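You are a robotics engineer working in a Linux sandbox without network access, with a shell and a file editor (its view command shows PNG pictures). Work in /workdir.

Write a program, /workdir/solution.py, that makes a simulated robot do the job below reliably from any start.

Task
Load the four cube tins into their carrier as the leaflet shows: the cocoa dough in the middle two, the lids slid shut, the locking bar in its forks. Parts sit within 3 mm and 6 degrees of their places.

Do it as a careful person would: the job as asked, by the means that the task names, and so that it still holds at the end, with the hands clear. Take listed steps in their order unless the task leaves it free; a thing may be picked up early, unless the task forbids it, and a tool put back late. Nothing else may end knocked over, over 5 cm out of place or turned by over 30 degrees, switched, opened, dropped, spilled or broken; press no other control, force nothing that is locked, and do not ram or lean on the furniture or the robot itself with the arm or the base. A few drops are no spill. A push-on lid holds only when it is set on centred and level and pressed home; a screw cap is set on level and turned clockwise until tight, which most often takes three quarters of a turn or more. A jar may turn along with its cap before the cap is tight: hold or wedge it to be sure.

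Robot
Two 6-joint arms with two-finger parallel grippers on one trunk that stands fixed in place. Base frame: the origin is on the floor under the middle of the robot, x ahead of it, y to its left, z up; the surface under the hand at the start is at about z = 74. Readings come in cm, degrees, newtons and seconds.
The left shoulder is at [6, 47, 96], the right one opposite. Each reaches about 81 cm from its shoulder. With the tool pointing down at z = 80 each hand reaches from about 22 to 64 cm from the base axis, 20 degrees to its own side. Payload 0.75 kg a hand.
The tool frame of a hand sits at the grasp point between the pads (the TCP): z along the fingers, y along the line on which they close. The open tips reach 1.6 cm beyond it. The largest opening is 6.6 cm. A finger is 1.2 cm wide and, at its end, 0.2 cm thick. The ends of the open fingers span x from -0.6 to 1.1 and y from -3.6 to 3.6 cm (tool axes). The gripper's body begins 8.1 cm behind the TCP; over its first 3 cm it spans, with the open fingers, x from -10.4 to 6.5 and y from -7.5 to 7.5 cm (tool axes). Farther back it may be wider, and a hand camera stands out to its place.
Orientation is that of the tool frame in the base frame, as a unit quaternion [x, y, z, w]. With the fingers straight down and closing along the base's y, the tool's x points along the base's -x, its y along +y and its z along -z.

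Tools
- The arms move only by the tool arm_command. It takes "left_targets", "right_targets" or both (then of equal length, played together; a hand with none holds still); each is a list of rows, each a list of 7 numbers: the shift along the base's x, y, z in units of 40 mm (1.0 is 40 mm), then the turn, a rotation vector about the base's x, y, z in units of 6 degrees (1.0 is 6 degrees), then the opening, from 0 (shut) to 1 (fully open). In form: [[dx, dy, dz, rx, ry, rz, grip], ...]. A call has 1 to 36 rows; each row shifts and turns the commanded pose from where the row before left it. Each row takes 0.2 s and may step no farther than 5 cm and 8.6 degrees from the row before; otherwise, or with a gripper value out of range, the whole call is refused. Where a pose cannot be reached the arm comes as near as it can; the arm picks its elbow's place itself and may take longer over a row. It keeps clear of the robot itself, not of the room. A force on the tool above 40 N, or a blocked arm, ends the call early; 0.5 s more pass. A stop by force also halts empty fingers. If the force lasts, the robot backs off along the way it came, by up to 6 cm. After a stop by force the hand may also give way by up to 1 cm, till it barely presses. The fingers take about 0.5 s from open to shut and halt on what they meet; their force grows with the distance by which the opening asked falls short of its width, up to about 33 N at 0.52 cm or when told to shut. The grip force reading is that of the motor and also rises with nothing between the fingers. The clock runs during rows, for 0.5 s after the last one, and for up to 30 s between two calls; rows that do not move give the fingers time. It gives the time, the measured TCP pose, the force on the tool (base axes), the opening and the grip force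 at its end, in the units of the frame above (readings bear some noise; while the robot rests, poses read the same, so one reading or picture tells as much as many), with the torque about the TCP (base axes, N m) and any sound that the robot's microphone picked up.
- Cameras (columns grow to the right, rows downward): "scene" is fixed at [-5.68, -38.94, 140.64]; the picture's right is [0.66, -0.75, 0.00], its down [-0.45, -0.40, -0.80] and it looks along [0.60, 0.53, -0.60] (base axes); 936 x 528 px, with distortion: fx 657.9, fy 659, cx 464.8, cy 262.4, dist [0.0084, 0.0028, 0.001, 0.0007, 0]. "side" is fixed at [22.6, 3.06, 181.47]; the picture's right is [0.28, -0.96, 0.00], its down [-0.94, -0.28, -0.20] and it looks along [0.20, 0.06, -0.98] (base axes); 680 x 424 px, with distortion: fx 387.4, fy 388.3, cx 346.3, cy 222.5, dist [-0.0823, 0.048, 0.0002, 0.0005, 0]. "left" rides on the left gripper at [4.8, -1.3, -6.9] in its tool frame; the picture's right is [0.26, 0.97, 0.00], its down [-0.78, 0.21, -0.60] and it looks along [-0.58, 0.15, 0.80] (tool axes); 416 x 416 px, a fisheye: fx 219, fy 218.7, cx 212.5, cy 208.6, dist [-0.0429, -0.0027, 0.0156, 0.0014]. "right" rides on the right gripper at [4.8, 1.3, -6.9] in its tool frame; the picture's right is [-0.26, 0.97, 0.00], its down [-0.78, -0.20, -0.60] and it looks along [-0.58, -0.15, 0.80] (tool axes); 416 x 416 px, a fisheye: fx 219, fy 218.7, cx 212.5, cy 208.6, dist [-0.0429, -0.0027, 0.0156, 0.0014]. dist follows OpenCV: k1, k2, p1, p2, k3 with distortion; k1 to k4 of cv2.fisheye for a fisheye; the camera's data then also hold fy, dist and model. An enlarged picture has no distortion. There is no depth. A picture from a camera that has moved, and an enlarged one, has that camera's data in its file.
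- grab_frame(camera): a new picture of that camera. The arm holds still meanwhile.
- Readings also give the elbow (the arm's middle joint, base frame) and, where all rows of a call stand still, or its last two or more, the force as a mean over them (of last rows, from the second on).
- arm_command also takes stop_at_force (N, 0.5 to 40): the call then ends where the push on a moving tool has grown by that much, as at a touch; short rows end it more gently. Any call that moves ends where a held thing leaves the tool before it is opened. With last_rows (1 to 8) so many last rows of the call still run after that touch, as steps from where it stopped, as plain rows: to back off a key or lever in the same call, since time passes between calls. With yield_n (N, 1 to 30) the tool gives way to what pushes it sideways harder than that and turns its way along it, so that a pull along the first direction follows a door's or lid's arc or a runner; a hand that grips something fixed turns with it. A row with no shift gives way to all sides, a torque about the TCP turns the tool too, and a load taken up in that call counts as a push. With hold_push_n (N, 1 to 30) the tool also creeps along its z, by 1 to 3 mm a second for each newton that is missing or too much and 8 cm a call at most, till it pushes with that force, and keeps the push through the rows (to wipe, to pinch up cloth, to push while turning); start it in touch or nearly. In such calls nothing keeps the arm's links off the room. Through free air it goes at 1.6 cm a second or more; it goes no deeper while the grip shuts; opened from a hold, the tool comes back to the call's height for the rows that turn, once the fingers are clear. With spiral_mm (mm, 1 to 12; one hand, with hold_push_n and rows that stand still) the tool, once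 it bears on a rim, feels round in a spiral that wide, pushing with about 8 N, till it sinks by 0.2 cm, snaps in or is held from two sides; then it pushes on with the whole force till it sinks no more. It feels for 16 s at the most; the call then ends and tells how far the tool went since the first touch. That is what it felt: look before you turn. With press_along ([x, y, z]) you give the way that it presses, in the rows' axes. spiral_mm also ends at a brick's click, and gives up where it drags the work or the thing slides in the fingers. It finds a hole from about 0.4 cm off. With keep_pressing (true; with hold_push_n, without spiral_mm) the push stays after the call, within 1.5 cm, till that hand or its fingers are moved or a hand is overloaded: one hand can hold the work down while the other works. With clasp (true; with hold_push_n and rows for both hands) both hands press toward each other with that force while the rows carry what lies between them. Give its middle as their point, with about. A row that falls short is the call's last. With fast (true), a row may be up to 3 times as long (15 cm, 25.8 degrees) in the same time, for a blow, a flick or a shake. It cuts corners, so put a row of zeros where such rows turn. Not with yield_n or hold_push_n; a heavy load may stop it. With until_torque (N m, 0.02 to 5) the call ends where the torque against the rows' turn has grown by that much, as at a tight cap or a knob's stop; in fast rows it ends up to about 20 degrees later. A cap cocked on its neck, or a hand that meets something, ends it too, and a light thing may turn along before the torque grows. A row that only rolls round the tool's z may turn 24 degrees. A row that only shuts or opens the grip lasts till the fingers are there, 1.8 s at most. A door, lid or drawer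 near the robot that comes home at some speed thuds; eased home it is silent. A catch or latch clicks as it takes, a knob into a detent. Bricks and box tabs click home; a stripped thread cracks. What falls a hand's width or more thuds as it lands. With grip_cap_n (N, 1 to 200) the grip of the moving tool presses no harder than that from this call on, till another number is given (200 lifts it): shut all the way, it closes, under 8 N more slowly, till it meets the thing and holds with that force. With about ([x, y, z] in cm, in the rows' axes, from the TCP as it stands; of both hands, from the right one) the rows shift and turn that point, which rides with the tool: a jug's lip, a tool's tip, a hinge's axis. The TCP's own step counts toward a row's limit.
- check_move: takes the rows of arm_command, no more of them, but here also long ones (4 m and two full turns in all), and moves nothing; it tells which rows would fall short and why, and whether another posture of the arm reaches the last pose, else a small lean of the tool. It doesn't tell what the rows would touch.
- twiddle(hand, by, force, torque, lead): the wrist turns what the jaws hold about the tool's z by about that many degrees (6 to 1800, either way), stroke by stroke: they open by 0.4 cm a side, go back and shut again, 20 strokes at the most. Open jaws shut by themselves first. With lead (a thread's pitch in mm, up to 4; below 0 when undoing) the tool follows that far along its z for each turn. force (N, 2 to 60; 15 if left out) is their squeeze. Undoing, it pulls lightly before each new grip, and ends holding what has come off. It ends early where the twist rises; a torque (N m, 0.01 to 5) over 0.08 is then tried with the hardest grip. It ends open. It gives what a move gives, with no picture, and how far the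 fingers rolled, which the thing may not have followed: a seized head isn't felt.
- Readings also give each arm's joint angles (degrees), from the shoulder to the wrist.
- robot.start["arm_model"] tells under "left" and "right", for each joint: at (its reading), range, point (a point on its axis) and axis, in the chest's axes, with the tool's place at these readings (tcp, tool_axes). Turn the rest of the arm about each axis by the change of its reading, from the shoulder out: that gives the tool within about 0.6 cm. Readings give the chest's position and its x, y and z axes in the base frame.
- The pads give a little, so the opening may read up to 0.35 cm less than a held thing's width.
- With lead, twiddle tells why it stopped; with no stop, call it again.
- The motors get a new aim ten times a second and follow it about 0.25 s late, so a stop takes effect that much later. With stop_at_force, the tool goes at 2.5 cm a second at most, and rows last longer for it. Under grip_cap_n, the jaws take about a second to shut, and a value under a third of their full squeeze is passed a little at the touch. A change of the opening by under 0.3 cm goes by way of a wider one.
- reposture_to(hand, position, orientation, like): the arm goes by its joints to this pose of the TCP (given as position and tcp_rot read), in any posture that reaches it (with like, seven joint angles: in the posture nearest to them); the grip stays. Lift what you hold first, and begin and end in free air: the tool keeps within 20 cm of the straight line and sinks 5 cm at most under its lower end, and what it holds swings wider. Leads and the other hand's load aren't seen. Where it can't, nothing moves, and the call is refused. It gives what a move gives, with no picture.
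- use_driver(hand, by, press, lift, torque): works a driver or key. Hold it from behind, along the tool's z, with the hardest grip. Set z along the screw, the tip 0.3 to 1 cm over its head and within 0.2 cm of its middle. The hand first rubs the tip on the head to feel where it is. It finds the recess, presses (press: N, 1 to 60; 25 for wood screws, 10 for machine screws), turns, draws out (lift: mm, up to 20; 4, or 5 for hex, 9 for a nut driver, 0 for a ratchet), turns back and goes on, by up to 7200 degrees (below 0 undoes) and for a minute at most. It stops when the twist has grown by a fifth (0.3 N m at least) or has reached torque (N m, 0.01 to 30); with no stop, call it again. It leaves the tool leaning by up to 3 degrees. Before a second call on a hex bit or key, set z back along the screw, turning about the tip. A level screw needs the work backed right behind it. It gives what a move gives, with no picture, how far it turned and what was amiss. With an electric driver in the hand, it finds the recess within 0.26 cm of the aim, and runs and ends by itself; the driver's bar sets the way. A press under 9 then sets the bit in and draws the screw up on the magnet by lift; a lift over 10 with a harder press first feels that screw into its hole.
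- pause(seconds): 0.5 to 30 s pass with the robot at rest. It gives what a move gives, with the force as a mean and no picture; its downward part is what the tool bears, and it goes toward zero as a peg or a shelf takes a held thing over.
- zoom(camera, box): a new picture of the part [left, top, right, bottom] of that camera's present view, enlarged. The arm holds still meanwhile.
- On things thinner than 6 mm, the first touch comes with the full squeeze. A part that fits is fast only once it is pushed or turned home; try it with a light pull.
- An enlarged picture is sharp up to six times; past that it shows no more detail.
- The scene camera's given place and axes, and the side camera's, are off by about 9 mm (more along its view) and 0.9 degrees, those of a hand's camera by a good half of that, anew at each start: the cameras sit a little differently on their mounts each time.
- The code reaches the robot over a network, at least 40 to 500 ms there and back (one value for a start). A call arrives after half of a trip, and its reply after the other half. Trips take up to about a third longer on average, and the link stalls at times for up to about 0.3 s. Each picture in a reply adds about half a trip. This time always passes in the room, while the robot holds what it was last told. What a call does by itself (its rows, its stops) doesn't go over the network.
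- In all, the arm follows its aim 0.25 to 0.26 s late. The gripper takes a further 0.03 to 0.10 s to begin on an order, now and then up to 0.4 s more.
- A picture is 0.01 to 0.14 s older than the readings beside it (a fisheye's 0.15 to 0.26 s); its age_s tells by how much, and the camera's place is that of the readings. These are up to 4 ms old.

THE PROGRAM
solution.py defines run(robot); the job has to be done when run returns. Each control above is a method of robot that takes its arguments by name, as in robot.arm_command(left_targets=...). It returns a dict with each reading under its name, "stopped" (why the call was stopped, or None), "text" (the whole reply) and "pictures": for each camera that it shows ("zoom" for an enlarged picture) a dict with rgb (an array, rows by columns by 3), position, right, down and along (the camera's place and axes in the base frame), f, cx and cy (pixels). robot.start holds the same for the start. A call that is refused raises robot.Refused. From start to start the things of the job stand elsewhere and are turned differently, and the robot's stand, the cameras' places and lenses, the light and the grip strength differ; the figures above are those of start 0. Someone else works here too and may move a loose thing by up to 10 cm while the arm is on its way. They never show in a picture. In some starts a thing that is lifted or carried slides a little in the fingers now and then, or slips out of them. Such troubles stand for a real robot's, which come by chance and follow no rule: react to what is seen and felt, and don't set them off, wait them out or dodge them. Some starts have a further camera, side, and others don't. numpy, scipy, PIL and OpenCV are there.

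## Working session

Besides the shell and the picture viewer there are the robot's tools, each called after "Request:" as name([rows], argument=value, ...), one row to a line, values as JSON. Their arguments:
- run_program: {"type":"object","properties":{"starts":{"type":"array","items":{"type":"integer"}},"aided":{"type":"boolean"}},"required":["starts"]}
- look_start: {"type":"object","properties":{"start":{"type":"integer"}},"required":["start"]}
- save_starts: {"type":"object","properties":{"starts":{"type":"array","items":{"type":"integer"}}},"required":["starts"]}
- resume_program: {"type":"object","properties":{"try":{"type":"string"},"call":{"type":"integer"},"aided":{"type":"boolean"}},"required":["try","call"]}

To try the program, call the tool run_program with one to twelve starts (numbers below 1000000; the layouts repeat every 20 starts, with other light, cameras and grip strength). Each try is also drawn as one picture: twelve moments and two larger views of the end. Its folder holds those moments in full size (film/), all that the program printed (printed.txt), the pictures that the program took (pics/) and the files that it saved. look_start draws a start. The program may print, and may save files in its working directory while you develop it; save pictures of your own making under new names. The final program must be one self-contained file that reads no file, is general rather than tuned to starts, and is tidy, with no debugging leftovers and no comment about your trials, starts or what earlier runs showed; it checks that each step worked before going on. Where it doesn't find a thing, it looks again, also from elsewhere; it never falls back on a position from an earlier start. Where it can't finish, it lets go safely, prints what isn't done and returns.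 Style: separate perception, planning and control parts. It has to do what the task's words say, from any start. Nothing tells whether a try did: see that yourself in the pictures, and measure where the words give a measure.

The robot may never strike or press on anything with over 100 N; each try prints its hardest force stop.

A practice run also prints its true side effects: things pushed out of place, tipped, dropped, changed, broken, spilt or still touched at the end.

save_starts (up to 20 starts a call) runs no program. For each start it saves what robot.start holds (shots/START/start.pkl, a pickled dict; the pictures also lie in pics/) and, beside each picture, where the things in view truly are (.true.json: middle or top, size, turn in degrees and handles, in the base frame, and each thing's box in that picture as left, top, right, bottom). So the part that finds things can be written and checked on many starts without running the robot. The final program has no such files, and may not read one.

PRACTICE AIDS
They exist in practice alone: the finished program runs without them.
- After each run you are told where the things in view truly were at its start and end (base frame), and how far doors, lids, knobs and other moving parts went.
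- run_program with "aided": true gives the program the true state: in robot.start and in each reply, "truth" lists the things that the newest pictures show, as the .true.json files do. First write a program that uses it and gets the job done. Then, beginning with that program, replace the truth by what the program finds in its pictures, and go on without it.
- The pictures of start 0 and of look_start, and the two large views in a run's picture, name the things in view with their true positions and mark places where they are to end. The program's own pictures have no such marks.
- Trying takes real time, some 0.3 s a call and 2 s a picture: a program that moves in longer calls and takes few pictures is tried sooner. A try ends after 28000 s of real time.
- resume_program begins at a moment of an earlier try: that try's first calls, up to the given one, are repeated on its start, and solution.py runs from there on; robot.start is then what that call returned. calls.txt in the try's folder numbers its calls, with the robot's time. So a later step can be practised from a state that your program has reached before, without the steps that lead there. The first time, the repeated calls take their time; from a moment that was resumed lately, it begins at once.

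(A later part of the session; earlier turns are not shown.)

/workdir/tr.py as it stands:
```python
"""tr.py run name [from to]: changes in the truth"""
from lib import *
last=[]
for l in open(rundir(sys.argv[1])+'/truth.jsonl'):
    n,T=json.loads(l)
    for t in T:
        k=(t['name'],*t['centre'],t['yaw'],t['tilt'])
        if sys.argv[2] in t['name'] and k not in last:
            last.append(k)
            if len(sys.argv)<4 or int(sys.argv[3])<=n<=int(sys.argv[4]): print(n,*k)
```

Request:
run_program(starts=[34,45,46,49,51,52,53,54,55,56,57,58], aided=true)

```text
start 34: the program ran to its end; ended at 1112 s after 635 calls; force stops 0; side effects: none; picture: runs/048_start34/film.png
truly, at the start (base frame, cm): tin carrier middle [62.6, 17.1, 77.2], turned -87.0 degrees; cube tin middle [40.6, 40.1, 76.7], turned -73.0 degrees; frozen plain dough roll middle [37.2, 29.3, 76.4], turned -74.0 degrees; sliding lid middle [47.7, -2.3, 75.4], turned -96.0 degrees; cube tin middle [47.6, 54.0, 76.7], turned -79.0 degrees; frozen cocoa dough roll middle [41.1, 15.8, 76.4], turned -4.0 degrees; sliding lid middle [38.0, -9.2, 75.4], turned -118.0 degrees; cube tin middle [58.4, 39.7, 76.7], turned -84.0 degrees; frozen cocoa dough roll middle [43.1, 9.1, 76.4], turned 66.0 degrees; sliding lid middle [59.4, -5.8, 75.4], turned -81.0 degrees; cube tin middle [59.7, 51.8, 76.7], turned -84.0 degrees; frozen plain dough roll middle [39.2, 22.5, 76.4], turned 136.0 degrees; sliding lid middle [49.8, -11.0, 75.4], turned -91.0 degrees; locking bar middle [70.4, 22.5, 74.8], turned -90.0 degrees; valve cage middle [46.5, -28.5, 75.5], turned -90.0 degrees; valve ball middle [48.5, -36.1, 75.5], turned -90.0 degrees
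truly, at the end (base frame, cm): tin carrier middle [60.4, 17.9, 77.2], turned -95.0 degrees; cube tin middle [60.0, 6.5, 77.1], turned -95.0 degrees; frozen plain dough roll middle [60.1, 6.5, 76.7], turned -122.0 degrees; sliding lid middle [60.6, 14.0, 80.5], turned -95.0 degrees; cube tin middle [60.7, 14.0, 77.1], turned -95.0 degrees; frozen cocoa dough roll middle [60.6, 14.0, 76.7], turned -35.0 degrees; sliding lid middle [59.9, 6.5, 80.5], turned -96.0 degrees; cube tin middle [62.1, 29.2, 77.1], turned 175.0 degrees; frozen cocoa dough roll middle [61.4, 21.7, 76.7], turned 36.0 degrees; sliding lid middle [62.0, 29.2, 80.5], turned -95.0 degrees; cube tin middle [61.4, 21.6, 77.1], turned -95.0 degrees; frozen plain dough roll middle [62.0, 29.2, 76.7], turned 106.0 degrees; sliding lid middle [61.3, 21.6, 80.5], turned -94.0 degrees; locking bar middle [57.3, 18.3, 79.2], turned -95.0 degrees; valve cage middle [46.5, -28.5, 75.5], turned -90.0 degrees; filling spout middle [45.9, -40.7, 76.7], turned -90.0 degrees

start 45: the program ran to its end; ended at 1321 s after 758 calls; force stops 0; side effects: none; picture: runs/048_start45/film.png
truly, at the start (base frame, cm): tin carrier middle [59.2, 16.5, 77.2], turned -88.0 degrees; cube tin middle [41.3, 41.2, 76.7], turned -85.0 degrees; frozen plain dough roll middle [45.9, 31.0, 76.4], turned -95.0 degrees; sliding lid middle [44.7, -1.8, 75.4], turned -110.0 degrees; cube tin middle [41.8, 50.7, 76.7], turned -101.0 degrees; frozen cocoa dough roll middle [44.7, 17.0, 76.4], turned -25.0 degrees; sliding lid middle [42.9, -13.9, 75.4], turned -69.0 degrees; cube tin middle [57.2, 40.7, 76.7], turned -74.0 degrees; frozen cocoa dough roll middle [44.1, 10.1, 76.4], turned 45.0 degrees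; sliding lid middle [55.8, -6.4, 75.4], turned -91.0 degrees; cube tin middle [60.5, 51.6, 76.7], turned -115.0 degrees; frozen plain dough roll middle [45.3, 24.0, 76.4], turned 115.0 degrees; sliding lid middle [55.3, -16.6, 75.4], turned -59.0 degrees; locking bar middle [67.8, 12.0, 74.8], turned -90.0 degrees; dough tray middle [45.0, 20.5, 74.4], turned -95.0 degrees; valve cage middle [46.5, -28.5, 75.5], turned -90.0 degrees
truly, at the end (base frame, cm): tin carrier middle [57.9, 17.0, 77.2], turned -93.0 degrees; cube tin middle [58.3, 13.2, 77.1], turned -93.0 degrees; frozen plain dough roll middle [57.8, 5.6, 76.7], turned -98.0 degrees; sliding lid middle [57.8, 5.5, 80.5], turned -93.0 degrees; cube tin middle [58.7, 20.8, 77.1], turned -93.0 degrees; frozen cocoa dough roll middle [58.4, 13.3, 76.7], turned -56.0 degrees; sliding lid middle [58.2, 13.1, 80.5], turned -93.0 degrees; cube tin middle [57.9, 5.6, 77.1], turned -93.0 degrees; frozen cocoa dough roll middle [58.9, 20.7, 76.7], turned 15.0 degrees; sliding lid middle [58.6, 20.8, 80.5], turned -92.0 degrees; cube tin middle [59.1, 28.4, 77.1], turned -93.0 degrees; frozen plain dough roll middle [59.1, 28.4, 76.7], turned 88.0 degrees; sliding lid middle [59.0, 28.3, 80.5], turned -93.0 degrees; locking bar middle [54.8, 17.3, 79.2], turned -93.0 degrees; valve cage middle [46.5, -28.5, 75.5], turned -90.0 degrees; filling spout middle [45.9, -40.7, 76.7], turned -90.0 degrees

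start 46: the program ran to its end; ended at 3162 s after 1508 calls; force stops 0; side effects: none; picture: runs/048_start46/film.png
truly, at the start (base frame, cm): tin carrier middle [61.1, 16.8, 77.2], turned -93.0 degrees; cube tin middle [35.4, 30.6, 76.7], turned -89.0 degrees; frozen plain dough roll middle [46.4, 25.4, 76.4], turned -96.0 degrees; sliding lid middle [41.1, -6.2, 75.4], turned -95.0 degrees; cube tin middle [48.5, 42.4, 76.7], turned -93.0 degrees; frozen cocoa dough roll middle [45.0, 11.5, 76.4], turned -26.0 degrees; sliding lid middle [39.5, -15.6, 75.4], turned -101.0 degrees; cube tin middle [61.3, 39.1, 76.7], turned -92.0 degrees; frozen cocoa dough roll middle [44.3, 4.5, 76.4], turned 44.0 degrees; sliding lid middle [52.7, -6.9, 75.4], turned -94.0 degrees; cube tin middle [64.1, 54.3, 76.7], turned -76.0 degrees; frozen plain dough roll middle [45.7, 18.4, 76.4], turned 114.0 degrees; sliding lid middle [66.4, -17.2, 75.4], turned -105.0 degrees; locking bar middle [69.5, 14.4, 74.8], turned -87.0 degrees; valve cage middle [46.5, -28.5, 75.5], turned -90.0 degrees; feed cup middle [25.0, 89.0, 76.5], turned -90.0 degrees
truly, at the end (base frame, cm): tin carrier middle [59.1, 18.0, 77.2], turned -93.0 degrees; cube tin middle [59.1, 6.5, 77.1], turned -93.0 degrees; frozen plain dough roll middle [59.1, 6.6, 76.7], turned -123.0 degrees; sliding lid middle [58.9, 6.6, 80.5], turned -92.0 degrees; cube tin middle [60.8, 14.1, 78.1], turned -93.0 degrees; frozen cocoa dough roll middle [61.1, 14.2, 77.3], turned -70.0 degrees; sliding lid middle [63.4, 14.1, 80.5], turned -93.0 degrees; cube tin middle [59.9, 21.8, 77.1], turned -93.0 degrees; frozen cocoa dough roll middle [60.6, 21.7, 76.7], turned 14.0 degrees; sliding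 lid middle [59.8, 21.9, 80.5], turned -93.0 degrees; cube tin middle [60.2, 29.4, 77.1], turned -93.0 degrees; frozen plain dough roll middle [60.2, 29.6, 76.7], turned 86.0 degrees; sliding lid middle [60.1, 29.4, 80.5], turned -93.0 degrees; locking bar middle [55.9, 18.1, 79.2], turned -93.0 degrees; valve cage middle [46.5, -28.5, 75.5], turned -90.0 degrees; filling spout middle [45.9, -40.7, 76.7], turned -90.0 degrees

start 49: the program ran to its end; ended at 1224 s after 589 calls; force stops 0; side effects: none; picture: runs/048_start49/film.png
truly, at the start (base frame, cm): tin carrier middle [56.8, 17.6, 77.2], turned -97.0 degrees; cube tin middle [46.0, 39.2, 76.7], turned -91.0 degrees; frozen plain dough roll middle [43.6, 29.7, 76.4], turned -100.0 degrees; sliding lid middle [37.3, -2.1, 75.4], turned -92.0 degrees; cube tin middle [48.0, 54.1, 76.7], turned -84.0 degrees; frozen cocoa dough roll middle [41.3, 15.9, 76.4], turned -30.0 degrees; sliding lid middle [38.3, -15.0, 75.4], turned -91.0 degrees; cube tin middle [61.0, 40.5, 76.7], turned -104.0 degrees; frozen cocoa dough roll middle [40.1, 9.0, 76.4], turned 40.0 degrees; sliding lid middle [55.4, -5.2, 75.4], turned -87.0 degrees; cube tin middle [60.1, 53.5, 76.7], turned -122.0 degrees; frozen plain dough roll middle [42.5, 22.8, 76.4], turned 110.0 degrees; sliding lid middle [65.4, -15.6, 75.4], turned -75.0 degrees; locking bar middle [67.4, 18.6, 74.8], turned -93.0 degrees; valve cage middle [46.5, -28.5, 75.5], turned -90.0 degrees; valve ball middle [48.5, -36.1, 75.5], turned -90.0 degrees
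truly, at the end (base frame, cm): tin carrier middle [57.1, 17.5, 77.2], turned -96.0 degrees; cube tin middle [56.4, 6.0, 77.1], turned -96.0 degrees; frozen plain dough roll middle [56.4, 6.0, 76.7], turned -131.0 degrees; sliding lid middle [56.3, 6.0, 80.5], turned -96.0 degrees; cube tin middle [57.3, 13.6, 77.1], turned -96.0 degrees; frozen cocoa dough roll middle [57.3, 13.5, 76.7], turned -61.0 degrees; sliding lid middle [57.1, 13.5, 80.5], turned -96.0 degrees; cube tin middle [58.9, 28.7, 77.1], turned -96.0 degrees; frozen cocoa dough roll middle [57.9, 21.2, 76.7], turned 8.0 degrees; sliding lid middle [57.9, 21.1, 80.5], turned -96.0 degrees; cube tin middle [58.1, 21.1, 77.1], turned -96.0 degrees; frozen plain dough roll middle [59.0, 28.6, 76.7], turned 79.0 degrees; sliding lid middle [58.8, 28.7, 80.5], turned -96.0 degrees; locking bar middle [53.9, 17.9, 79.2], turned -96.0 degrees; valve cage middle [46.5, -28.5, 75.5], turned -90.0 degrees; filling spout middle [45.9, -40.7, 76.7], turned -90.0 degrees

start 51: the program ran to its end; ended at 1160 s after 595 calls; force stops 0; side effects: none; picture: runs/048_start51/film.png
truly, at the start (base frame, cm): tin carrier middle [56.6, 17.2, 77.2], turned -88.0 degrees; cube tin middle [39.9, 36.1, 76.7], turned -83.0 degrees; frozen plain dough roll middle [41.3, 25.9, 76.4], turned -80.0 degrees; sliding lid middle [41.7, -5.8, 75.4], turned -97.0 degrees; cube tin middle [48.2, 48.9, 76.7], turned -95.0 degrees; frozen cocoa dough roll middle [43.7, 12.1, 76.4], turned -10.0 degrees; sliding lid middle [40.7, -16.5, 75.4], turned -104.0 degrees; cube tin middle [51.2, 39.5, 76.7], turned -93.0 degrees; frozen cocoa dough roll middle [44.9, 5.2, 76.4], turned 60.0 degrees;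 sliding lid middle [59.9, -5.8, 75.4], turned -87.0 degrees; cube tin middle [69.0, 46.4, 76.7], turned -112.0 degrees; frozen plain dough roll middle [42.5, 19.0, 76.4], turned 130.0 degrees; sliding lid middle [68.3, -14.7, 75.4], turned -80.0 degrees; locking bar middle [67.3, 12.6, 74.8], turned -92.0 degrees; valve cage middle [46.5, -28.5, 75.5], turned -90.0 degrees; valve ball middle [48.5, -36.1, 75.5], turned -90.0 degrees
truly, at the end (base frame, cm): tin carrier middle [56.8, 17.2, 77.2], turned -88.0 degrees; cube tin middle [57.8, 5.7, 77.1], turned -88.0 degrees; frozen plain dough roll middle [57.8, 5.7, 76.7], turned -78.0 degrees; sliding lid middle [57.6, 5.7, 80.5], turned -89.0 degrees; cube tin middle [57.5, 13.3, 77.1], turned -88.0 degrees; frozen cocoa dough roll middle [57.5, 13.3, 76.7], turned -33.0 degrees; sliding lid middle [57.4, 13.3, 80.5], turned -88.0 degrees; cube tin middle [57.3, 20.9, 77.1], turned -88.0 degrees; frozen cocoa dough roll middle [57.4, 20.9, 76.7], turned 35.0 degrees; sliding lid middle [57.2, 20.9, 80.5], turned -87.0 degrees; cube tin middle [57.0, 28.5, 77.1], turned -88.0 degrees; frozen plain dough roll middle [56.9, 28.5, 76.7], turned 107.0 degrees; sliding lid middle [56.9, 28.5, 80.5], turned -88.0 degrees; locking bar middle [53.6, 17.1, 79.2], turned -88.0 degrees; valve cage middle [46.5, -28.5, 75.5], turned -90.0 degrees; filling spout middle [45.9, -40.7, 76.7], turned -90.0 degrees

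start 52: the program ran to its end; ended at 1486 s after 778 calls; force stops 0; side effects: none; picture: runs/048_start52/film.png
truly, at the start (base frame, cm): tin carrier middle [59.6, 16.8, 77.2], turned -91.0 degrees; cube tin middle [43.5, 40.2, 76.7], turned -82.0 degrees; frozen plain dough roll middle [45.2, 29.9, 76.4], turned -105.0 degrees; sliding lid middle [38.5, -1.6, 75.4], turned -98.0 degrees; cube tin middle [45.7, 53.0, 76.7], turned -126.0 degrees; frozen cocoa dough roll middle [41.6, 16.4, 76.4], turned -35.0 degrees; sliding lid middle [45.8, -12.3, 75.4], turned -116.0 degrees; cube tin middle [52.4, 40.6, 76.7], turned -97.0 degrees; frozen cocoa dough roll middle [39.8, 9.6, 76.4], turned 35.0 degrees; sliding lid middle [60.7, -6.2, 75.4], turned -78.0 degrees; cube tin middle [56.3, 53.9, 76.7], turned -72.0 degrees; frozen plain dough roll middle [43.4, 23.1, 76.4], turned 105.0 degrees; sliding lid middle [57.6, -16.7, 75.4], turned -62.0 degrees; locking bar middle [70.0, 22.9, 74.8], turned -89.0 degrees; valve cage middle [46.5, -28.5, 75.5], turned -90.0 degrees; dough tray middle [42.5, 19.8, 74.4], turned -105.0 degrees
truly, at the end (base frame, cm): tin carrier middle [58.8, 17.3, 77.2], turned -93.0 degrees; cube tin middle [59.2, 13.4, 77.1], turned -93.0 degrees; frozen plain dough roll middle [58.7, 5.8, 76.7], turned -109.0 degrees; sliding lid middle [58.6, 5.9, 80.5], turned -93.0 degrees; cube tin middle [58.8, 5.9, 77.1], turned -93.0 degrees; frozen cocoa dough roll middle [59.2, 13.4, 76.7], turned -63.0 degrees; sliding lid middle [59.1, 13.3, 80.5], turned -93.0 degrees; cube tin middle [59.7, 21.0, 77.1], turned -93.0 degrees; frozen cocoa dough roll middle [59.7, 20.9, 76.7], turned 6.0 degrees;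 sliding lid middle [59.4, 21.0, 80.5], turned -94.0 degrees; cube tin middle [60.1, 28.6, 77.1], turned -94.0 degrees; frozen plain dough roll middle [60.2, 28.7, 76.7], turned 77.0 degrees; sliding lid middle [60.0, 28.7, 80.5], turned -94.0 degrees; locking bar middle [55.6, 17.5, 79.2], turned -93.0 degrees; valve cage middle [46.5, -28.5, 75.5], turned -90.0 degrees; filling spout middle [45.9, -40.7, 76.7], turned -90.0 degrees

start 53: the program ran to its end; ended at 1354 s after 682 calls; force stops 0; side effects: none; picture: runs/048_start53/film.png
truly, at the start (base frame, cm): tin carrier middle [62.0, 17.1, 77.2], turned -88.0 degrees; cube tin middle [44.6, 38.0, 76.7], turned -63.0 degrees; frozen plain dough roll middle [44.1, 26.2, 76.4], turned -97.0 degrees; sliding lid middle [39.5, -5.9, 75.4], turned -103.0 degrees; cube tin middle [45.6, 48.3, 76.7], turned -74.0 degrees; frozen cocoa dough roll middle [42.4, 12.3, 76.4], turned -27.0 degrees; sliding lid middle [40.4, -15.0, 75.4], turned -92.0 degrees; cube tin middle [64.5, 40.5, 76.7], turned -79.0 degrees; frozen cocoa dough roll middle [41.5, 5.3, 76.4], turned 43.0 degrees; sliding lid middle [51.4, -5.7, 75.4], turned -84.0 degrees; cube tin middle [57.0, 51.4, 76.7], turned -114.0 degrees; frozen plain dough roll middle [43.3, 19.2, 76.4], turned 113.0 degrees; sliding lid middle [66.8, -10.0, 75.4], turned -67.0 degrees; locking bar middle [70.1, 17.5, 74.8], turned -87.0 degrees; dough tray middle [42.8, 15.8, 74.4], turned -97.0 degrees; valve cage middle [46.5, -28.5, 75.5], turned -90.0 degrees
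truly, at the end (base frame, cm): tin carrier middle [59.3, 18.2, 77.2], turned -96.0 degrees; cube tin middle [58.8, 6.9, 77.1], turned -96.0 degrees; sliding lid middle [58.7, 6.9, 80.5], turned -96.0 degrees; cube tin middle [59.6, 14.3, 77.1], turned -96.0 degrees; frozen cocoa dough roll middle [59.6, 14.4, 76.7], turned -59.0 degrees; sliding lid middle [60.2, 21.9, 80.5], turned -96.0 degrees; cube tin middle [61.1, 29.5, 77.1], turned -96.0 degrees; frozen cocoa dough roll middle [60.3, 22.0, 76.7], turned 11.0 degrees; sliding lid middle [59.4, 14.3, 80.5], turned -96.0 degrees; cube tin middle [60.3, 21.9, 77.1], turned -96.0 degrees; frozen plain dough roll middle [61.0, 29.4, 76.7], turned 81.0 degrees; sliding lid middle [61.0, 29.5, 80.5], turned -96.0 degrees; locking bar middle [56.2, 18.5, 79.2], turned -96.0 degrees; valve cage middle [46.5, -28.5, 75.5], turned -90.0 degrees; filling spout middle [45.9, -40.7, 76.7], turned -90.0 degrees; valve ball middle [48.5, -36.1, 75.5], turned -90.0 degrees

start 54: the program ran to its end; ended at 1771 s after 1024 calls; force stops 0; side effects: none; picture: runs/048_start54/film.png
truly, at the start (base frame, cm): tin carrier middle [62.6, 17.1, 77.2], turned -87.0 degrees; cube tin middle [40.6, 40.1, 76.7], turned -73.0 degrees; frozen plain dough roll middle [37.2, 29.2, 76.4], turned -74.0 degrees; sliding lid middle [47.7, -2.3, 75.4], turned -96.0 degrees; cube tin middle [47.6, 54.0, 76.7], turned -79.0 degrees; frozen cocoa dough roll middle [41.1, 15.8, 76.4], turned -4.0 degrees; sliding lid middle [38.0, -9.3, 75.4], turned -118.0 degrees; cube tin middle [58.4, 39.7, 76.7], turned -84.0 degrees; frozen cocoa dough roll middle [43.1, 9.1, 76.4], turned 66.0 degrees; sliding lid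 middle [59.4, -5.8, 75.4], turned -81.0 degrees; cube tin middle [59.7, 51.8, 76.7], turned -84.0 degrees; frozen plain dough roll middle [39.2, 22.5, 76.4], turned 136.0 degrees; sliding lid middle [49.7, -11.0, 75.4], turned -91.0 degrees; locking bar middle [70.4, 22.5, 74.8], turned -90.0 degrees; dough tray middle [40.1, 19.2, 74.4], turned -74.0 degrees; valve cage middle [46.5, -28.5, 75.5], turned -90.0 degrees
truly, at the end (base frame, cm): tin carrier middle [60.3, 17.9, 77.2], turned -95.0 degrees; cube tin middle [59.8, 6.5, 77.1], turned -95.0 degrees; frozen plain dough roll middle [59.9, 6.4, 76.7], turned -123.0 degrees; sliding lid middle [60.4, 14.0, 80.5], turned -95.0 degrees; cube tin middle [60.5, 14.0, 77.1], turned -95.0 degrees; frozen cocoa dough roll middle [60.6, 14.0, 76.7], turned -34.0 degrees; sliding lid middle [59.7, 6.5, 80.5], turned -96.0 degrees; cube tin middle [61.9, 29.2, 77.1], turned 175.0 degrees; frozen cocoa dough roll middle [61.4, 21.5, 76.7], turned 31.0 degrees; sliding lid middle [61.8, 29.2, 80.5], turned -95.0 degrees; cube tin middle [61.3, 21.6, 77.1], turned -95.0 degrees; frozen plain dough roll middle [61.9, 29.2, 76.7], turned 106.0 degrees; sliding lid middle [61.1, 21.7, 80.5], turned -94.0 degrees; locking bar middle [57.2, 18.3, 79.2], turned -95.0 degrees; valve cage middle [46.5, -28.5, 75.5], turned -90.0 degrees; filling spout middle [45.9, -40.7, 76.7], turned -90.0 degrees

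start 55: the program ran to its end; ended at 1243 s after 681 calls; force stops 0; side effects: none; picture: runs/048_start55/film.png
truly, at the start (base frame, cm): tin carrier middle [56.3, 17.4, 77.2], turned -85.0 degrees; cube tin middle [42.8, 36.2, 76.7], turned -80.0 degrees; frozen plain dough roll middle [42.4, 25.0, 76.4], turned -102.0 degrees; sliding lid middle [43.3, -6.9, 75.4], turned -96.0 degrees; cube tin middle [47.7, 52.1, 76.7], turned -124.0 degrees; frozen cocoa dough roll middle [39.4, 11.3, 76.4], turned -32.0 degrees; sliding lid middle [40.5, -17.1, 75.4], turned -121.0 degrees; cube tin middle [65.6, 43.6, 76.7], turned -70.0 degrees; frozen cocoa dough roll middle [37.9, 4.5, 76.4], turned 38.0 degrees; sliding lid middle [55.9, -6.8, 75.4], turned -88.0 degrees; cube tin middle [58.6, 52.9, 76.7], turned -64.0 degrees; frozen plain dough roll middle [40.9, 18.1, 76.4], turned 108.0 degrees; sliding lid middle [54.8, -15.6, 75.4], turned -95.0 degrees; locking bar middle [67.1, 12.6, 74.8], turned -84.0 degrees; dough tray middle [40.1, 14.7, 74.4], turned -102.0 degrees; valve cage middle [46.5, -28.5, 75.5], turned -90.0 degrees
truly, at the end (base frame, cm): tin carrier middle [56.3, 17.4, 77.2], turned -85.0 degrees; cube tin middle [57.9, 6.0, 77.1], turned -85.0 degrees; frozen plain dough roll middle [57.9, 6.1, 76.7], turned -123.0 degrees; sliding lid middle [57.8, 6.0, 80.5], turned -86.0 degrees; cube tin middle [57.2, 13.6, 77.1], turned -85.0 degrees; frozen cocoa dough roll middle [57.2, 13.8, 76.7], turned -53.0 degrees; sliding lid middle [57.1, 13.6, 80.5], turned -85.0 degrees; cube tin middle [55.9, 28.8, 77.1], turned -85.0 degrees; frozen cocoa dough roll middle [56.5, 21.1, 76.7], turned 18.0 degrees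; sliding lid middle [56.5, 21.1, 80.5], turned -85.0 degrees; cube tin middle [56.6, 21.2, 77.1], turned -85.0 degrees; frozen plain dough roll middle [55.9, 28.7, 76.7], turned 87.0 degrees; sliding lid middle [55.8, 28.7, 80.5], turned -85.0 degrees; locking bar middle [53.1, 17.1, 79.2], turned -85.0 degrees; valve cage middle [46.5, -28.5, 75.5], turned -90.0 degrees; filling spout middle [45.9, -40.7, 76.7], turned -90.0 degrees

start 56: the program ran to its end; ended at 1113 s after 638 calls; force stops 0; side effects: none; picture: runs/048_start56/film.png
truly, at the start (base frame, cm): tin carrier middle [56.7, 16.8, 77.2], turned -90.0 degrees; cube tin middle [47.4, 38.2, 76.7], turned -83.0 degrees; frozen plain dough roll middle [38.5, 24.2, 76.4], turned -71.0 degrees; sliding lid middle [45.2, -7.3, 75.4], turned -89.0 degrees; cube tin middle [43.6, 50.1, 76.7], turned -114.0 degrees; frozen cocoa dough roll middle [42.9, 10.9, 76.4], turned -1.0 degrees; sliding lid middle [35.2, -11.9, 75.4], turned -103.0 degrees; cube tin middle [65.6, 44.9, 76.7], turned -93.0 degrees; frozen cocoa dough roll middle [45.2, 4.3, 76.4], turned 69.0 degrees; sliding lid middle [55.8, -6.6, 75.4], turned -100.0 degrees; cube tin middle [55.1, 53.1, 76.7], turned -82.0 degrees; frozen plain dough roll middle [40.7, 17.5, 76.4], turned 139.0 degrees; sliding lid middle [66.1, -15.0, 75.4], turned -82.0 degrees; locking bar middle [64.3, 9.6, 74.8], turned -88.0 degrees; dough tray middle [41.8, 14.2, 74.4], turned -71.0 degrees; valve cage middle [46.5, -28.5, 75.5], turned -90.0 degrees
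truly, at the end (base frame, cm): tin carrier middle [57.0, 16.8, 77.2], turned -91.0 degrees; cube tin middle [57.5, 12.9, 77.1], turned -91.0 degrees; frozen plain dough roll middle [57.6, 5.4, 76.7], turned -116.0 degrees; sliding lid middle [57.4, 12.9, 80.5], turned -90.0 degrees; cube tin middle [57.5, 5.3, 77.1], turned -91.0 degrees; frozen cocoa dough roll middle [57.7, 12.9, 76.7], turned -24.0 degrees; sliding lid middle [57.4, 5.2, 80.5], turned -91.0 degrees; cube tin middle [57.6, 28.1, 77.1], turned -90.0 degrees; frozen cocoa dough roll middle [57.6, 20.6, 76.7], turned 43.0 degrees; sliding lid middle [57.5, 20.5, 80.5], turned -89.0 degrees; cube tin middle [57.7, 20.5, 77.1], turned -91.0 degrees; frozen plain dough roll middle [57.6, 28.2, 76.7], turned 114.0 degrees; sliding lid middle [57.5, 28.1, 80.5], turned -90.0 degrees; locking bar middle [53.8, 16.8, 79.2], turned -91.0 degrees; valve cage middle [46.5, -28.5, 75.5], turned -90.0 degrees; filling spout middle [45.9, -40.7, 76.7], turned -90.0 degrees

start 57: the program ran to its end; ended at 1056 s after 597 calls; force stops 0; side effects: none; picture: runs/048_start57/film.png
truly, at the start (base frame, cm): tin carrier middle [61.1, 16.8, 77.2], turned -91.0 degrees; cube tin middle [40.2, 37.6, 76.7], turned -97.0 degrees; frozen plain dough roll middle [44.9, 25.0, 76.4], turned -106.0 degrees; sliding lid middle [43.2, -5.6, 75.4], turned -81.0 degrees; cube tin middle [44.3, 51.8, 76.7], turned -68.0 degrees; frozen cocoa dough roll middle [41.1, 11.6, 76.4], turned -36.0 degrees; sliding lid middle [45.6, -18.2, 75.4], turned -105.0 degrees; cube tin middle [64.7, 40.3, 76.7], turned -90.0 degrees; frozen cocoa dough roll middle [39.2, 4.8, 76.4], turned 34.0 degrees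; sliding lid middle [63.2, -5.5, 75.4], turned -90.0 degrees; cube tin middle [62.0, 48.8, 76.7], turned -84.0 degrees; frozen plain dough roll middle [43.0, 18.3, 76.4], turned 104.0 degrees; sliding lid middle [67.3, -18.4, 75.4], turned -92.0 degrees; locking bar middle [71.3, 26.2, 74.8], turned -89.0 degrees; dough tray middle [42.1, 14.9, 74.4], turned -106.0 degrees; valve cage middle [46.5, -28.5, 75.5], turned -90.0 degrees
truly, at the end (base frame, cm): tin carrier middle [59.6, 17.7, 77.2], turned -96.0 degrees; cube tin middle [59.7, 13.8, 77.1], turned -96.0 degrees; frozen plain dough roll middle [58.7, 6.3, 76.7], turned -113.0 degrees; sliding lid middle [58.7, 6.2, 80.5], turned -96.0 degrees; cube tin middle [60.6, 21.4, 77.1], turned -96.0 degrees; frozen cocoa dough roll middle [59.7, 13.9, 76.7], turned -68.0 degrees; sliding lid middle [59.6, 13.8, 80.5], turned -96.0 degrees; cube tin middle [61.3, 29.0, 77.1], turned -96.0 degrees; frozen cocoa dough roll middle [60.4, 21.4, 76.7], turned 3.0 degrees; sliding lid middle [60.4, 21.4, 80.5], turned -95.0 degrees; cube tin middle [58.9, 6.3, 77.1], turned -96.0 degrees; frozen plain dough roll middle [61.4, 28.9, 76.7], turned 73.0 degrees; sliding lid middle [61.2, 29.0, 80.5], turned -96.0 degrees; locking bar middle [56.4, 18.1, 79.2], turned -96.0 degrees; valve cage middle [46.5, -28.5, 75.5], turned -90.0 degrees; filling spout middle [45.9, -40.7, 76.7], turned -90.0 degrees

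start 58: the program ran to its end; ended at 902 s after 508 calls; force stops 0; side effects: none; picture: runs/048_start58/film.png
truly, at the start (base frame, cm): tin carrier middle [56.4, 17.2, 77.2], turned -95.0 degrees; cube tin middle [41.2, 38.0, 76.7], turned -68.0 degrees; frozen plain dough roll middle [40.3, 25.2, 76.4], turned -92.0 degrees; sliding lid middle [41.2, -6.3, 75.4], turned -90.0 degrees; cube tin middle [39.7, 50.7, 76.7], turned -122.0 degrees; frozen cocoa dough roll middle [39.9, 11.2, 76.4], turned -22.0 degrees; sliding lid middle [47.2, -17.6, 75.4], turned -85.0 degrees; cube tin middle [65.1, 44.1, 76.7], turned -113.0 degrees; frozen cocoa dough roll middle [39.8, 4.2, 76.4], turned 48.0 degrees; sliding lid middle [54.0, -6.6, 75.4], turned -84.0 degrees; cube tin middle [54.6, 44.2, 76.7], turned -105.0 degrees; frozen plain dough roll middle [40.1, 18.2, 76.4], turned 118.0 degrees; sliding lid middle [59.1, -17.1, 75.4], turned -97.0 degrees; locking bar middle [67.2, 12.5, 74.8], turned -88.0 degrees; valve cage middle [46.5, -28.5, 75.5], turned -90.0 degrees; valve ball middle [48.5, -36.1, 75.5], turned -90.0 degrees
truly, at the end (base frame, cm): tin carrier middle [56.4, 17.2, 77.2], turned -95.0 degrees; cube tin middle [56.7, 13.3, 77.1], turned -95.0 degrees; frozen plain dough roll middle [56.1, 5.8, 76.7], turned -122.0 degrees; sliding lid middle [55.9, 5.8, 80.5], turned -96.0 degrees; cube tin middle [56.0, 5.8, 77.1], turned -96.0 degrees; frozen cocoa dough roll middle [56.7, 13.1, 76.7], turned -51.0 degrees; sliding lid middle [57.1, 20.9, 80.5], turned -93.0 degrees; cube tin middle [57.9, 28.4, 77.1], turned -95.0 degrees; frozen cocoa dough roll middle [57.4, 20.9, 76.7], turned 19.0 degrees;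 sliding lid middle [56.6, 13.3, 80.5], turned -95.0 degrees; cube tin middle [57.3, 20.9, 77.1], turned -94.0 degrees; frozen plain dough roll middle [57.9, 28.4, 76.7], turned 88.0 degrees; sliding lid middle [57.8, 28.4, 80.5], turned -95.0 degrees; locking bar middle [53.2, 17.5, 79.2], turned -95.0 degrees; valve cage middle [46.5, -28.5, 75.5], turned -90.0 degrees; filling spout middle [45.9, -40.7, 76.7], turned -90.0 degrees
```

```bash
cd /workdir; ./sb 048 | cut -c1-1500; ./lg 048_start46 | grep -E '==|CONFIRM|SETB|STRAY|HOLD' | cut -c1-150 | head -90
```

```text
start34 503 relay_lid11: stopped in row 18 (right hand): held thing left tool; comm | 505 start_afresh11: lid slipped out of fingers | 635 lock12: == end 13 1111.7 1395
start45 758 lock12: == end 13 1321.1 1501
start46 706 lock12: bar is not seen in fingers | 767 lock12: carrier is not where it was | 823 lock12: carrier is not where it was | 1065 lock12: bar does not go into its forks | 1303 lock12: bar does not go into its forks | 1359 lock12: carrier is not where it was | 1508 lock12: == end 13 3161.7 4901
start49 415 close_tin10: lid is not where it was | 589 lock12: == end 13 1223.5 1399
start51 396 close_tin10: lid slipped out of fingers | 397 start_afresh10: stopped in row 1 (left hand): held thing left tool; comman | 595 lock12: == end 13 1159.5 1374
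start52 186 tin0: tin is not where it was | 778 lock12: == end 13 1485.9 1688
start53 33 draw_carrier0: fingers did not close on carrier | 682 lock12: == end 13 1354.2 1537
start54 74 fetch_bar0: stopped in row 8 (left hand): held thing left tool; comman | 80 start_afresh0: bar slipped out of fingers | 627 roll7: plain roll does not sit right | 672 start_afresh7: missing ['plain roll'] | 716 start_afresh7: missing ['plain roll'] | 716 start_afresh7: there is no plain roll that hands can take | 1024 lock12: == end 13 1770.5 1917
start55 97 tin1: tin is not where it was | 404 close_tin9: stopped in row 10 (left hand): held thing left tool; comma | 410 start_afresh9: lid slipped out of fingers | 681 lock12: == end 13 1243.0 1524
start56 242 roll5: stopped in row 4 (left hand): held thing left tool; comman | 248 start_afresh5: cocoa roll slipped out of fingers | 638 lock12: == end 13 1113.1 1352
start57 597 lock12: == end 13 1055.5 1312
start58 508 lock12: == end 13 902.4 1151
[0] == start_afresh 0 t 0 real 2
[24] == draw_carrier 0 t 49.8 real 170
[40] == start_afresh 0 t 106.9 real 204
[64] == fetch_bar 0 t 155.2 real 314
[75] HOLD bar dtip [-.08 .16 .42] turn [-5.18 -11.60 2.89] .60
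[77] HOLD bar dtip [.02 -.05 -.33] turn [-.68 6.46 -1.00] .75
[84] == start_afresh 0 t 219.7 real 380
[108] == load_tin 0 t 269.9 real 451
[130] CONFIRM tin [.16 -.05 -.00 -.41 -.20 -.46]
[130] == load_tin 1 t 326.7 real 498
[156] CONFIRM tin [.03 -.03 -.05 -.97 -.18 -.07]
[156] == load_tin 2 t 369.0 real 547
[182] CONFIRM tin [.00 .00 -.06 -.85 .11 -.53]
[182] == load_tin 3 t 408.7 real 593
[210] CONFIRM tin [.06 -.06 -.05 -.84 .27 -.33]
[210] == load_roll 4 t 453.3 real 639
[232] CONFIRM plain roll [.01 .10 .00 .00 .00 -.00] true [-.01 .20 -.40] 0
[232] == load_roll 5 t 489.9 real 672
[276] CONFIRM cocoa roll [.03 .01 -.00 -.00 -.00 .00] true [.00 .00 -.40] 0
[276] == load_roll 6 t 569.0 real 742
[301] CONFIRM cocoa roll [.14 -.04 -.00 .00 -.00 -.00] true [.10 .00 -.40] 0
[301] == load_roll 7 t 609.5 real 774
[330] CONFIRM plain roll [.21 -.00 .00 .00 .00 -.00] true [.20 .01 -.40] 0
[359] CONFIRM plain roll [.21 .02 .01 .00 .00 -.00] true [.20 .00 -.40] 0
[400] CONFIRM plain roll [.02 .12 .01 .00 .00 -.00] true [-.10 .10 -.40] 0
[400] == close_tin 8 t 733.2 real 872
[430] CONFIRM lid [.05 -.10 -.13 .32 .73 .49] true [-.10 -.00 3.40] 0
[430] == relay_lid 9 t 775.5 real 917
[452] == close_tin 9 t 815.0 real 947
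[481] HOLD lid dtip [.04 -.01 -.12] turn [-.58 -3.47 .46] .67
[484] CONFIRM lid [.04 -.18 -.09 .11 1.14 -.03] true [-.10 .10 3.40] 0
[484] == relay_lid 10 t 865.1 real 1022
[504] == close_tin 10 t 903.5 real 1058
[536] CONFIRM lid [.02 -.02 -.09 -.19 1.10 -.22] true [-.10 -.10 3.40] 0
[536] == relay_lid 11 t 953.6 real 1127
[562] == close_tin 11 t 1003.6 real 1172
[585] HOLD lid dtip [-.03 -.02 -.07] turn [-.68 -7.07 -.93] .80
[592] CONFIRM lid [.07 .02 -.15 -.36 .78 -1.47] true [-.20 -.00 3.40] 0
[592] == lock 12 t 1050.5 real 1241
[608] HOLD bar dtip [-.10 .18 -.07] turn [-4.68 -13.66 3.03] .65
[706] SETBACK the bar is not seen in the fingers
[706] == start_afresh 12 t 1274.4 real 1619
[712] HOLD bar dtip [-.01 .58 -.12] turn [-2.91 12.55 .86] .72
[714] HOLD bar dtip [-.07 -.36 -.81] turn [2.10 8.03 .09] .47
[743] STRAY bar [41.92 19.64 73.41] lean 8 sup .58 true [40.8, 24.3, 74.8] 0
[750] STRAY bar [40.79 24.55 74.94] lean 1 sup .79 true [40.8, 24.3, 74.8] 0
[751] == lock 12 t 1422.6 real 1773
[765] HOLD bar dtip [.04 .22 -.41] turn [1.59 -10.80 .68] .65
[767] SETBACK the carrier is not where it was
[767] == start_afresh 12 t 1449.3 real 1794
[775] HOLD bar dtip [-.07 .19 -.03] turn [-3.25 -12.46 .99] .65
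[804] STRAY bar [40.71 24.24 75.06] lean 1 sup .78 true [40.8, 24.1, 74.8] 0
[805] == lock 12 t 1567.8 real 1920
[821] HOLD bar dtip [.03 .19 -.12] turn [.95 -10.71 1.61] .65
[823] SETBACK the carrier is not where it was
[823] == start_afresh 12 t 1598.5 real 1942
[831] HOLD bar dtip [-.05 .20 .00] turn [-3.24 -14.48 1.17] .59
[860] STRAY bar [40.76 23.96 75.48] lean 1 sup .63 true [40.9, 23.8, 75.4] 8
[861] == lock 12 t 1718.3 real 2053
[1065] SETBACK the bar does not go into its forks
[1065] == start_afresh 12 t 2136.9 real 3056
[1073] HOLD bar dtip [-.08 -.24 1.27] turn [-5.50 -4.92 .58] .82
[1102] STRAY bar [40.61 23.40 75.42] lean 0 sup .63 true [40.7, 23.2, 75.4] 8
[1103] == lock 12 t 2259.2 real 3307
[1303] SETBACK the bar does not go into its forks
[1303] == start_afresh 12 t 2673.4 real 4074
[1309] HOLD bar dtip [.12 .01 .89] turn [-2.44 -2.74 -.20] .65
[1311] HOLD bar dtip [-.12 -.18 .69] turn [-4.23 -2.61 -.53] .85
[1340] STRAY bar [40.38 23.15 75.46] lean 1 sup .64 true [40.5, 22.9, 75.3] 8
[1341] == lock 12 t 2787.6 real 4229
[1357] HOLD bar dtip [-.19 .10 .16] turn [-4.28 -7.92 1.78] .62
[1359] SETBACK the carrier is not where it was
[1359] == start_afresh 12 t 2816.7 real 4265
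[1367] HOLD bar dtip [-.01 -.12 .13] turn [-.42 3.52 -.86] .74
[1396] STRAY bar [40.28 22.88 75.40] lean 1 sup .64 true [40.4, 22.6, 75.3] 7
[1397] == lock 12 t 2935.2 real 4418
[1500] CONFIRM bar [.05 .03 .07 -.37 -.61 -.27]
[1508] == end 13 3161.7 4901
```

```bash
cd /workdir && ./lg 048_start46 592 716 | cut -c1-170; python3 tr.py 048_start46 'cube tin' 590 830 | head -40; cat v.py
```

```text
048_start46
[592] l lid .60 tip [-2.33 -.13 4.76]
[592] CONFIRM lid [.07 .02 -.15 -.36 .78 -1.47] true [-.20 -.00 3.40] 0
[592] == lock 12 t 1050.5 real 1241
[593] r grip 6.6 -> 6.62
[594] l grip 2.6 -> 2.63
[596] l bar .64 tip [-.39 .44 6.01]
[598] l bar .80 tip [-.10 -.05 3.75]
[600] l bar .65 tip [-.21 .04 2.54]
[602] l bar .72 tip [.13 -.03 2.87]
[604] l bar .62 tip [-.05 .11 .77]
[606] l grip .0 -> .55
[608] HOLD bar dtip [-.10 .18 -.07] turn [-4.68 -13.66 3.03] .65
[610] l carrier .67 load [-3.22 -.06 10.79 .27 .21 .80] .62 true [-3.40 -.08 11.15] 15
[614] bar [.22 -.95 6.56] [.00 -.95 6.85] .51 true [-3.30 -.08 11.15] 15
[614] steer [-.70 .40 5.20] [-.80 .40 6.60]
[618] bar [-1.43 -.77 5.29] [-1.04 -.78 5.37] .55 true [-4.53 1.40 10.35] 15
[622] bar [-1.01 -.82 4.82] [-.59 -.91 7.15] .49 true [-4.16 2.40 10.85] 17
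[626] bar [-.95 -.77 4.56] [-1.03 -.90 7.58] .52 true [-4.29 3.70 10.65] 16
[630] bar [-.79 .70 4.48] [-.89 .50 8.11] .52 true [-4.11 4.91 10.35] 14
[630] steer [-.70 .40 3.00] [-.80 .40 4.40]
[634] bar [-.83 1.32 2.39] [-.70 1.01 6.97] .50 true [-4.11 4.81 7.55] 11
[638] bar [-.41 .57 2.31] [-1.54 .41 5.48] .44 true [-4.30 4.10 6.45] 8
[642] bar [-.94 -.36 5.05] [-.08 -.37 5.06] .51 true [-3.59 3.72 7.65] 7
[646] bar [-.60 -.18 2.22] [-.92 -.33 5.35] .47 true [-4.11 4.51 6.55] 8
[650] bar [-.52 .22 1.76] [-1.00 .02 5.33] .42 true [-4.02 5.21 6.25] 9
[654] bar [-1.04 -.27 5.09] [-.98 -.27 5.30] .42 true [-3.93 5.41 6.95] 10
[654] steer [-.05 .40 2.70] [-.80 .40 4.30]
[658] bar [-.99 -.94 4.89] [-.76 -.94 5.05] .45 true [-3.83 5.61 6.45] 9
[662] bar [-.66 .07 2.74] [-1.19 .05 3.78] .45 true [-3.95 6.61 5.65] 9
[666] bar [-.57 -.64 2.64] [-.93 -.65 3.37] .48 true [-3.76 6.71 5.95] 8
[670] bar [-.42 .07 1.85] [-.94 .06 2.58] .54 true [-3.49 8.02 6.55] 7
[674] bar [-.41 -.24 2.07] [-.48 -.30 3.99] .52 true [-2.79 8.34 8.25] 7
[678] bar [-.37 -.15 2.21] [-1.17 -.27 4.91] .54 true [-3.11 9.23 8.25] 8
[678] steer [-.05 .40 1.20] [-.80 .40 2.80]
[682] bar [-.56 -.57 2.62] [-1.15 -.58 3.08] .52 true [-2.92 9.43 6.75] 4
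[682] steer [-.05 .40 2.70] [-.80 .40 4.30]
[686] bar [-.47 -.26 2.39] [-1.24 -.39 5.29] .49 true [-2.84 10.24 7.95] 3
[690] bar [-.60 -.67 2.38] [-1.06 -.80 5.30] .46 true [-2.54 10.14 8.05] 1
[694] bar [-.89 -1.00 5.04] [-.75 -1.00 5.12] .44 true [-2.44 10.45 8.25] 3
[698] bar [-1.57 -.86 5.56] [-.56 -.90 4.25] .57 true [-2.55 10.74 8.25] 1
[702] bar [-1.31 -1.19 5.09] [.13 -1.24 3.89] .53 true [-2.76 11.24 8.25] 2
[706] SETBACK the bar is not seen in the fingers
[706] == start_afresh 12 t 1274.4 real 1619
[710] r grip 6.6 -> 6.62
[712] HOLD bar dtip [-.01 .58 -.12] turn [-2.91 12.55 .86] .72
[714] HOLD bar dtip [-.07 -.36 -.81] turn [2.10 8.03 .09] .47
656 cube tin 59.0 6.5 77.3 -91.0 4
658 cube tin 59.0 6.5 77.3 -91.0 5
660 cube tin 59.1 14.1 77.1 -91.0 1
662 cube tin 59.0 6.6 77.3 -91.0 4
662 cube tin 59.1 14.2 77.1 -91.0 0
664 cube tin 59.2 6.6 77.4 -92.0 6
664 cube tin 59.3 14.2 77.2 -92.0 2
664 cube tin 59.4 21.8 77.1 -91.0 0
664 cube tin 59.6 29.4 77.1 -92.0 0
666 cube tin 59.4 21.8 77.1 -92.0 0
668 cube tin 59.1 6.6 77.3 -92.0 3
670 cube tin 59.1 6.6 77.3 -92.0 4
672 cube tin 59.2 6.6 77.4 -92.0 8
672 cube tin 59.4 14.2 77.4 -92.0 7
672 cube tin 59.5 21.8 77.2 -92.0 1
674 cube tin 59.3 6.6 77.5 -92.0 11
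674 cube tin 59.5 14.2 77.4 -92.0 8
674 cube tin 59.5 21.8 77.2 -92.0 3
676 cube tin 58.9 6.6 77.1 -92.0 0
676 cube tin 59.5 14.2 77.5 -92.0 10
676 cube tin 59.5 21.8 77.2 -92.0 2
678 cube tin 59.5 14.2 77.5 -92.0 11
680 cube tin 59.6 14.2 77.5 -92.0 11
680 cube tin 59.6 21.8 77.3 -92.0 3
682 cube tin 59.6 14.2 77.6 -92.0 11
682 cube tin 59.6 21.8 77.3 -92.0 4
684 cube tin 59.6 21.8 77.3 -92.0 5
684 cube tin 59.7 29.6 77.2 -92.0 3
686 cube tin 59.6 14.2 77.6 -92.0 12
686 cube tin 59.6 21.8 77.3 -92.0 6
686 cube tin 59.7 29.5 77.2 -92.0 2
688 cube tin 59.7 21.8 77.4 -92.0 7
688 cube tin 59.8 29.5 77.2 -92.0 2
690 cube tin 59.8 29.5 77.3 -92.0 3
692 cube tin 59.7 14.2 77.7 -92.0 15
692 cube tin 59.7 21.8 77.5 -92.0 9
692 cube tin 59.8 29.6 77.3 -92.0 4
694 cube tin 59.8 21.8 77.5 -92.0 10
694 cube tin 59.8 29.6 77.4 -92.0 5
696 cube tin 59.8 14.2 77.7 -92.0 16
"""v.py run n... : overlays of load and nearest parts as the program would fit them"""
from lib import *
r=sys.argv[1]; ims=[]; SC=float(os.environ.get('SC',1.5)); CROP=eval(os.environ.get('CROP','(0,0,416,300)'))
for n in map(int,sys.argv[2:]):
    if not os.path.exists(f'{rundir(r)}/s/{n:03d}.pkl'): continue
    S,h=sight(r,n); items=[]; f=f'{rundir(r)}/s/{n:03d}.fit'
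    if os.path.exists(f):
        for k,T in load(f): items.append((k.shape,T,(0,255,0) if not items else (0,200,255)))
    elif h.load:
        hold,sup,_=S.grasped(h.load.kind,h.hold); items.append((h.load.kind.shape,inverse(h.mount)@hold))
    if os.environ.get('RAW'): items=[]
    g=float(os.environ.get('G',.7)); S.view.rgb=(255*(S.view.rgb/255)**g).astype(np.uint8)
    a,b,c,d=(int(x*SC) for x in CROP); im=draw(S.view,items,SC)[b:d,a:c].copy(); cv2.putText(im,str(n),(3,16),0,.55,(255,0,255),2); ims.append(im)
mont(ims,'pics/a.png',int(os.environ.get('C',3)))
```

```bash
cd /workdir && SC=1.6 CROP="(0,0,416,330)" python3 v.py 048_start46 612 614 616 618 628 630 && cp pics/a.png pics/b.png; RAW=1 SC=2.2 C=2 CROP="(0,0,416,330)" python3 v.py 048_start46 612 614
```

```text
(no output)
```

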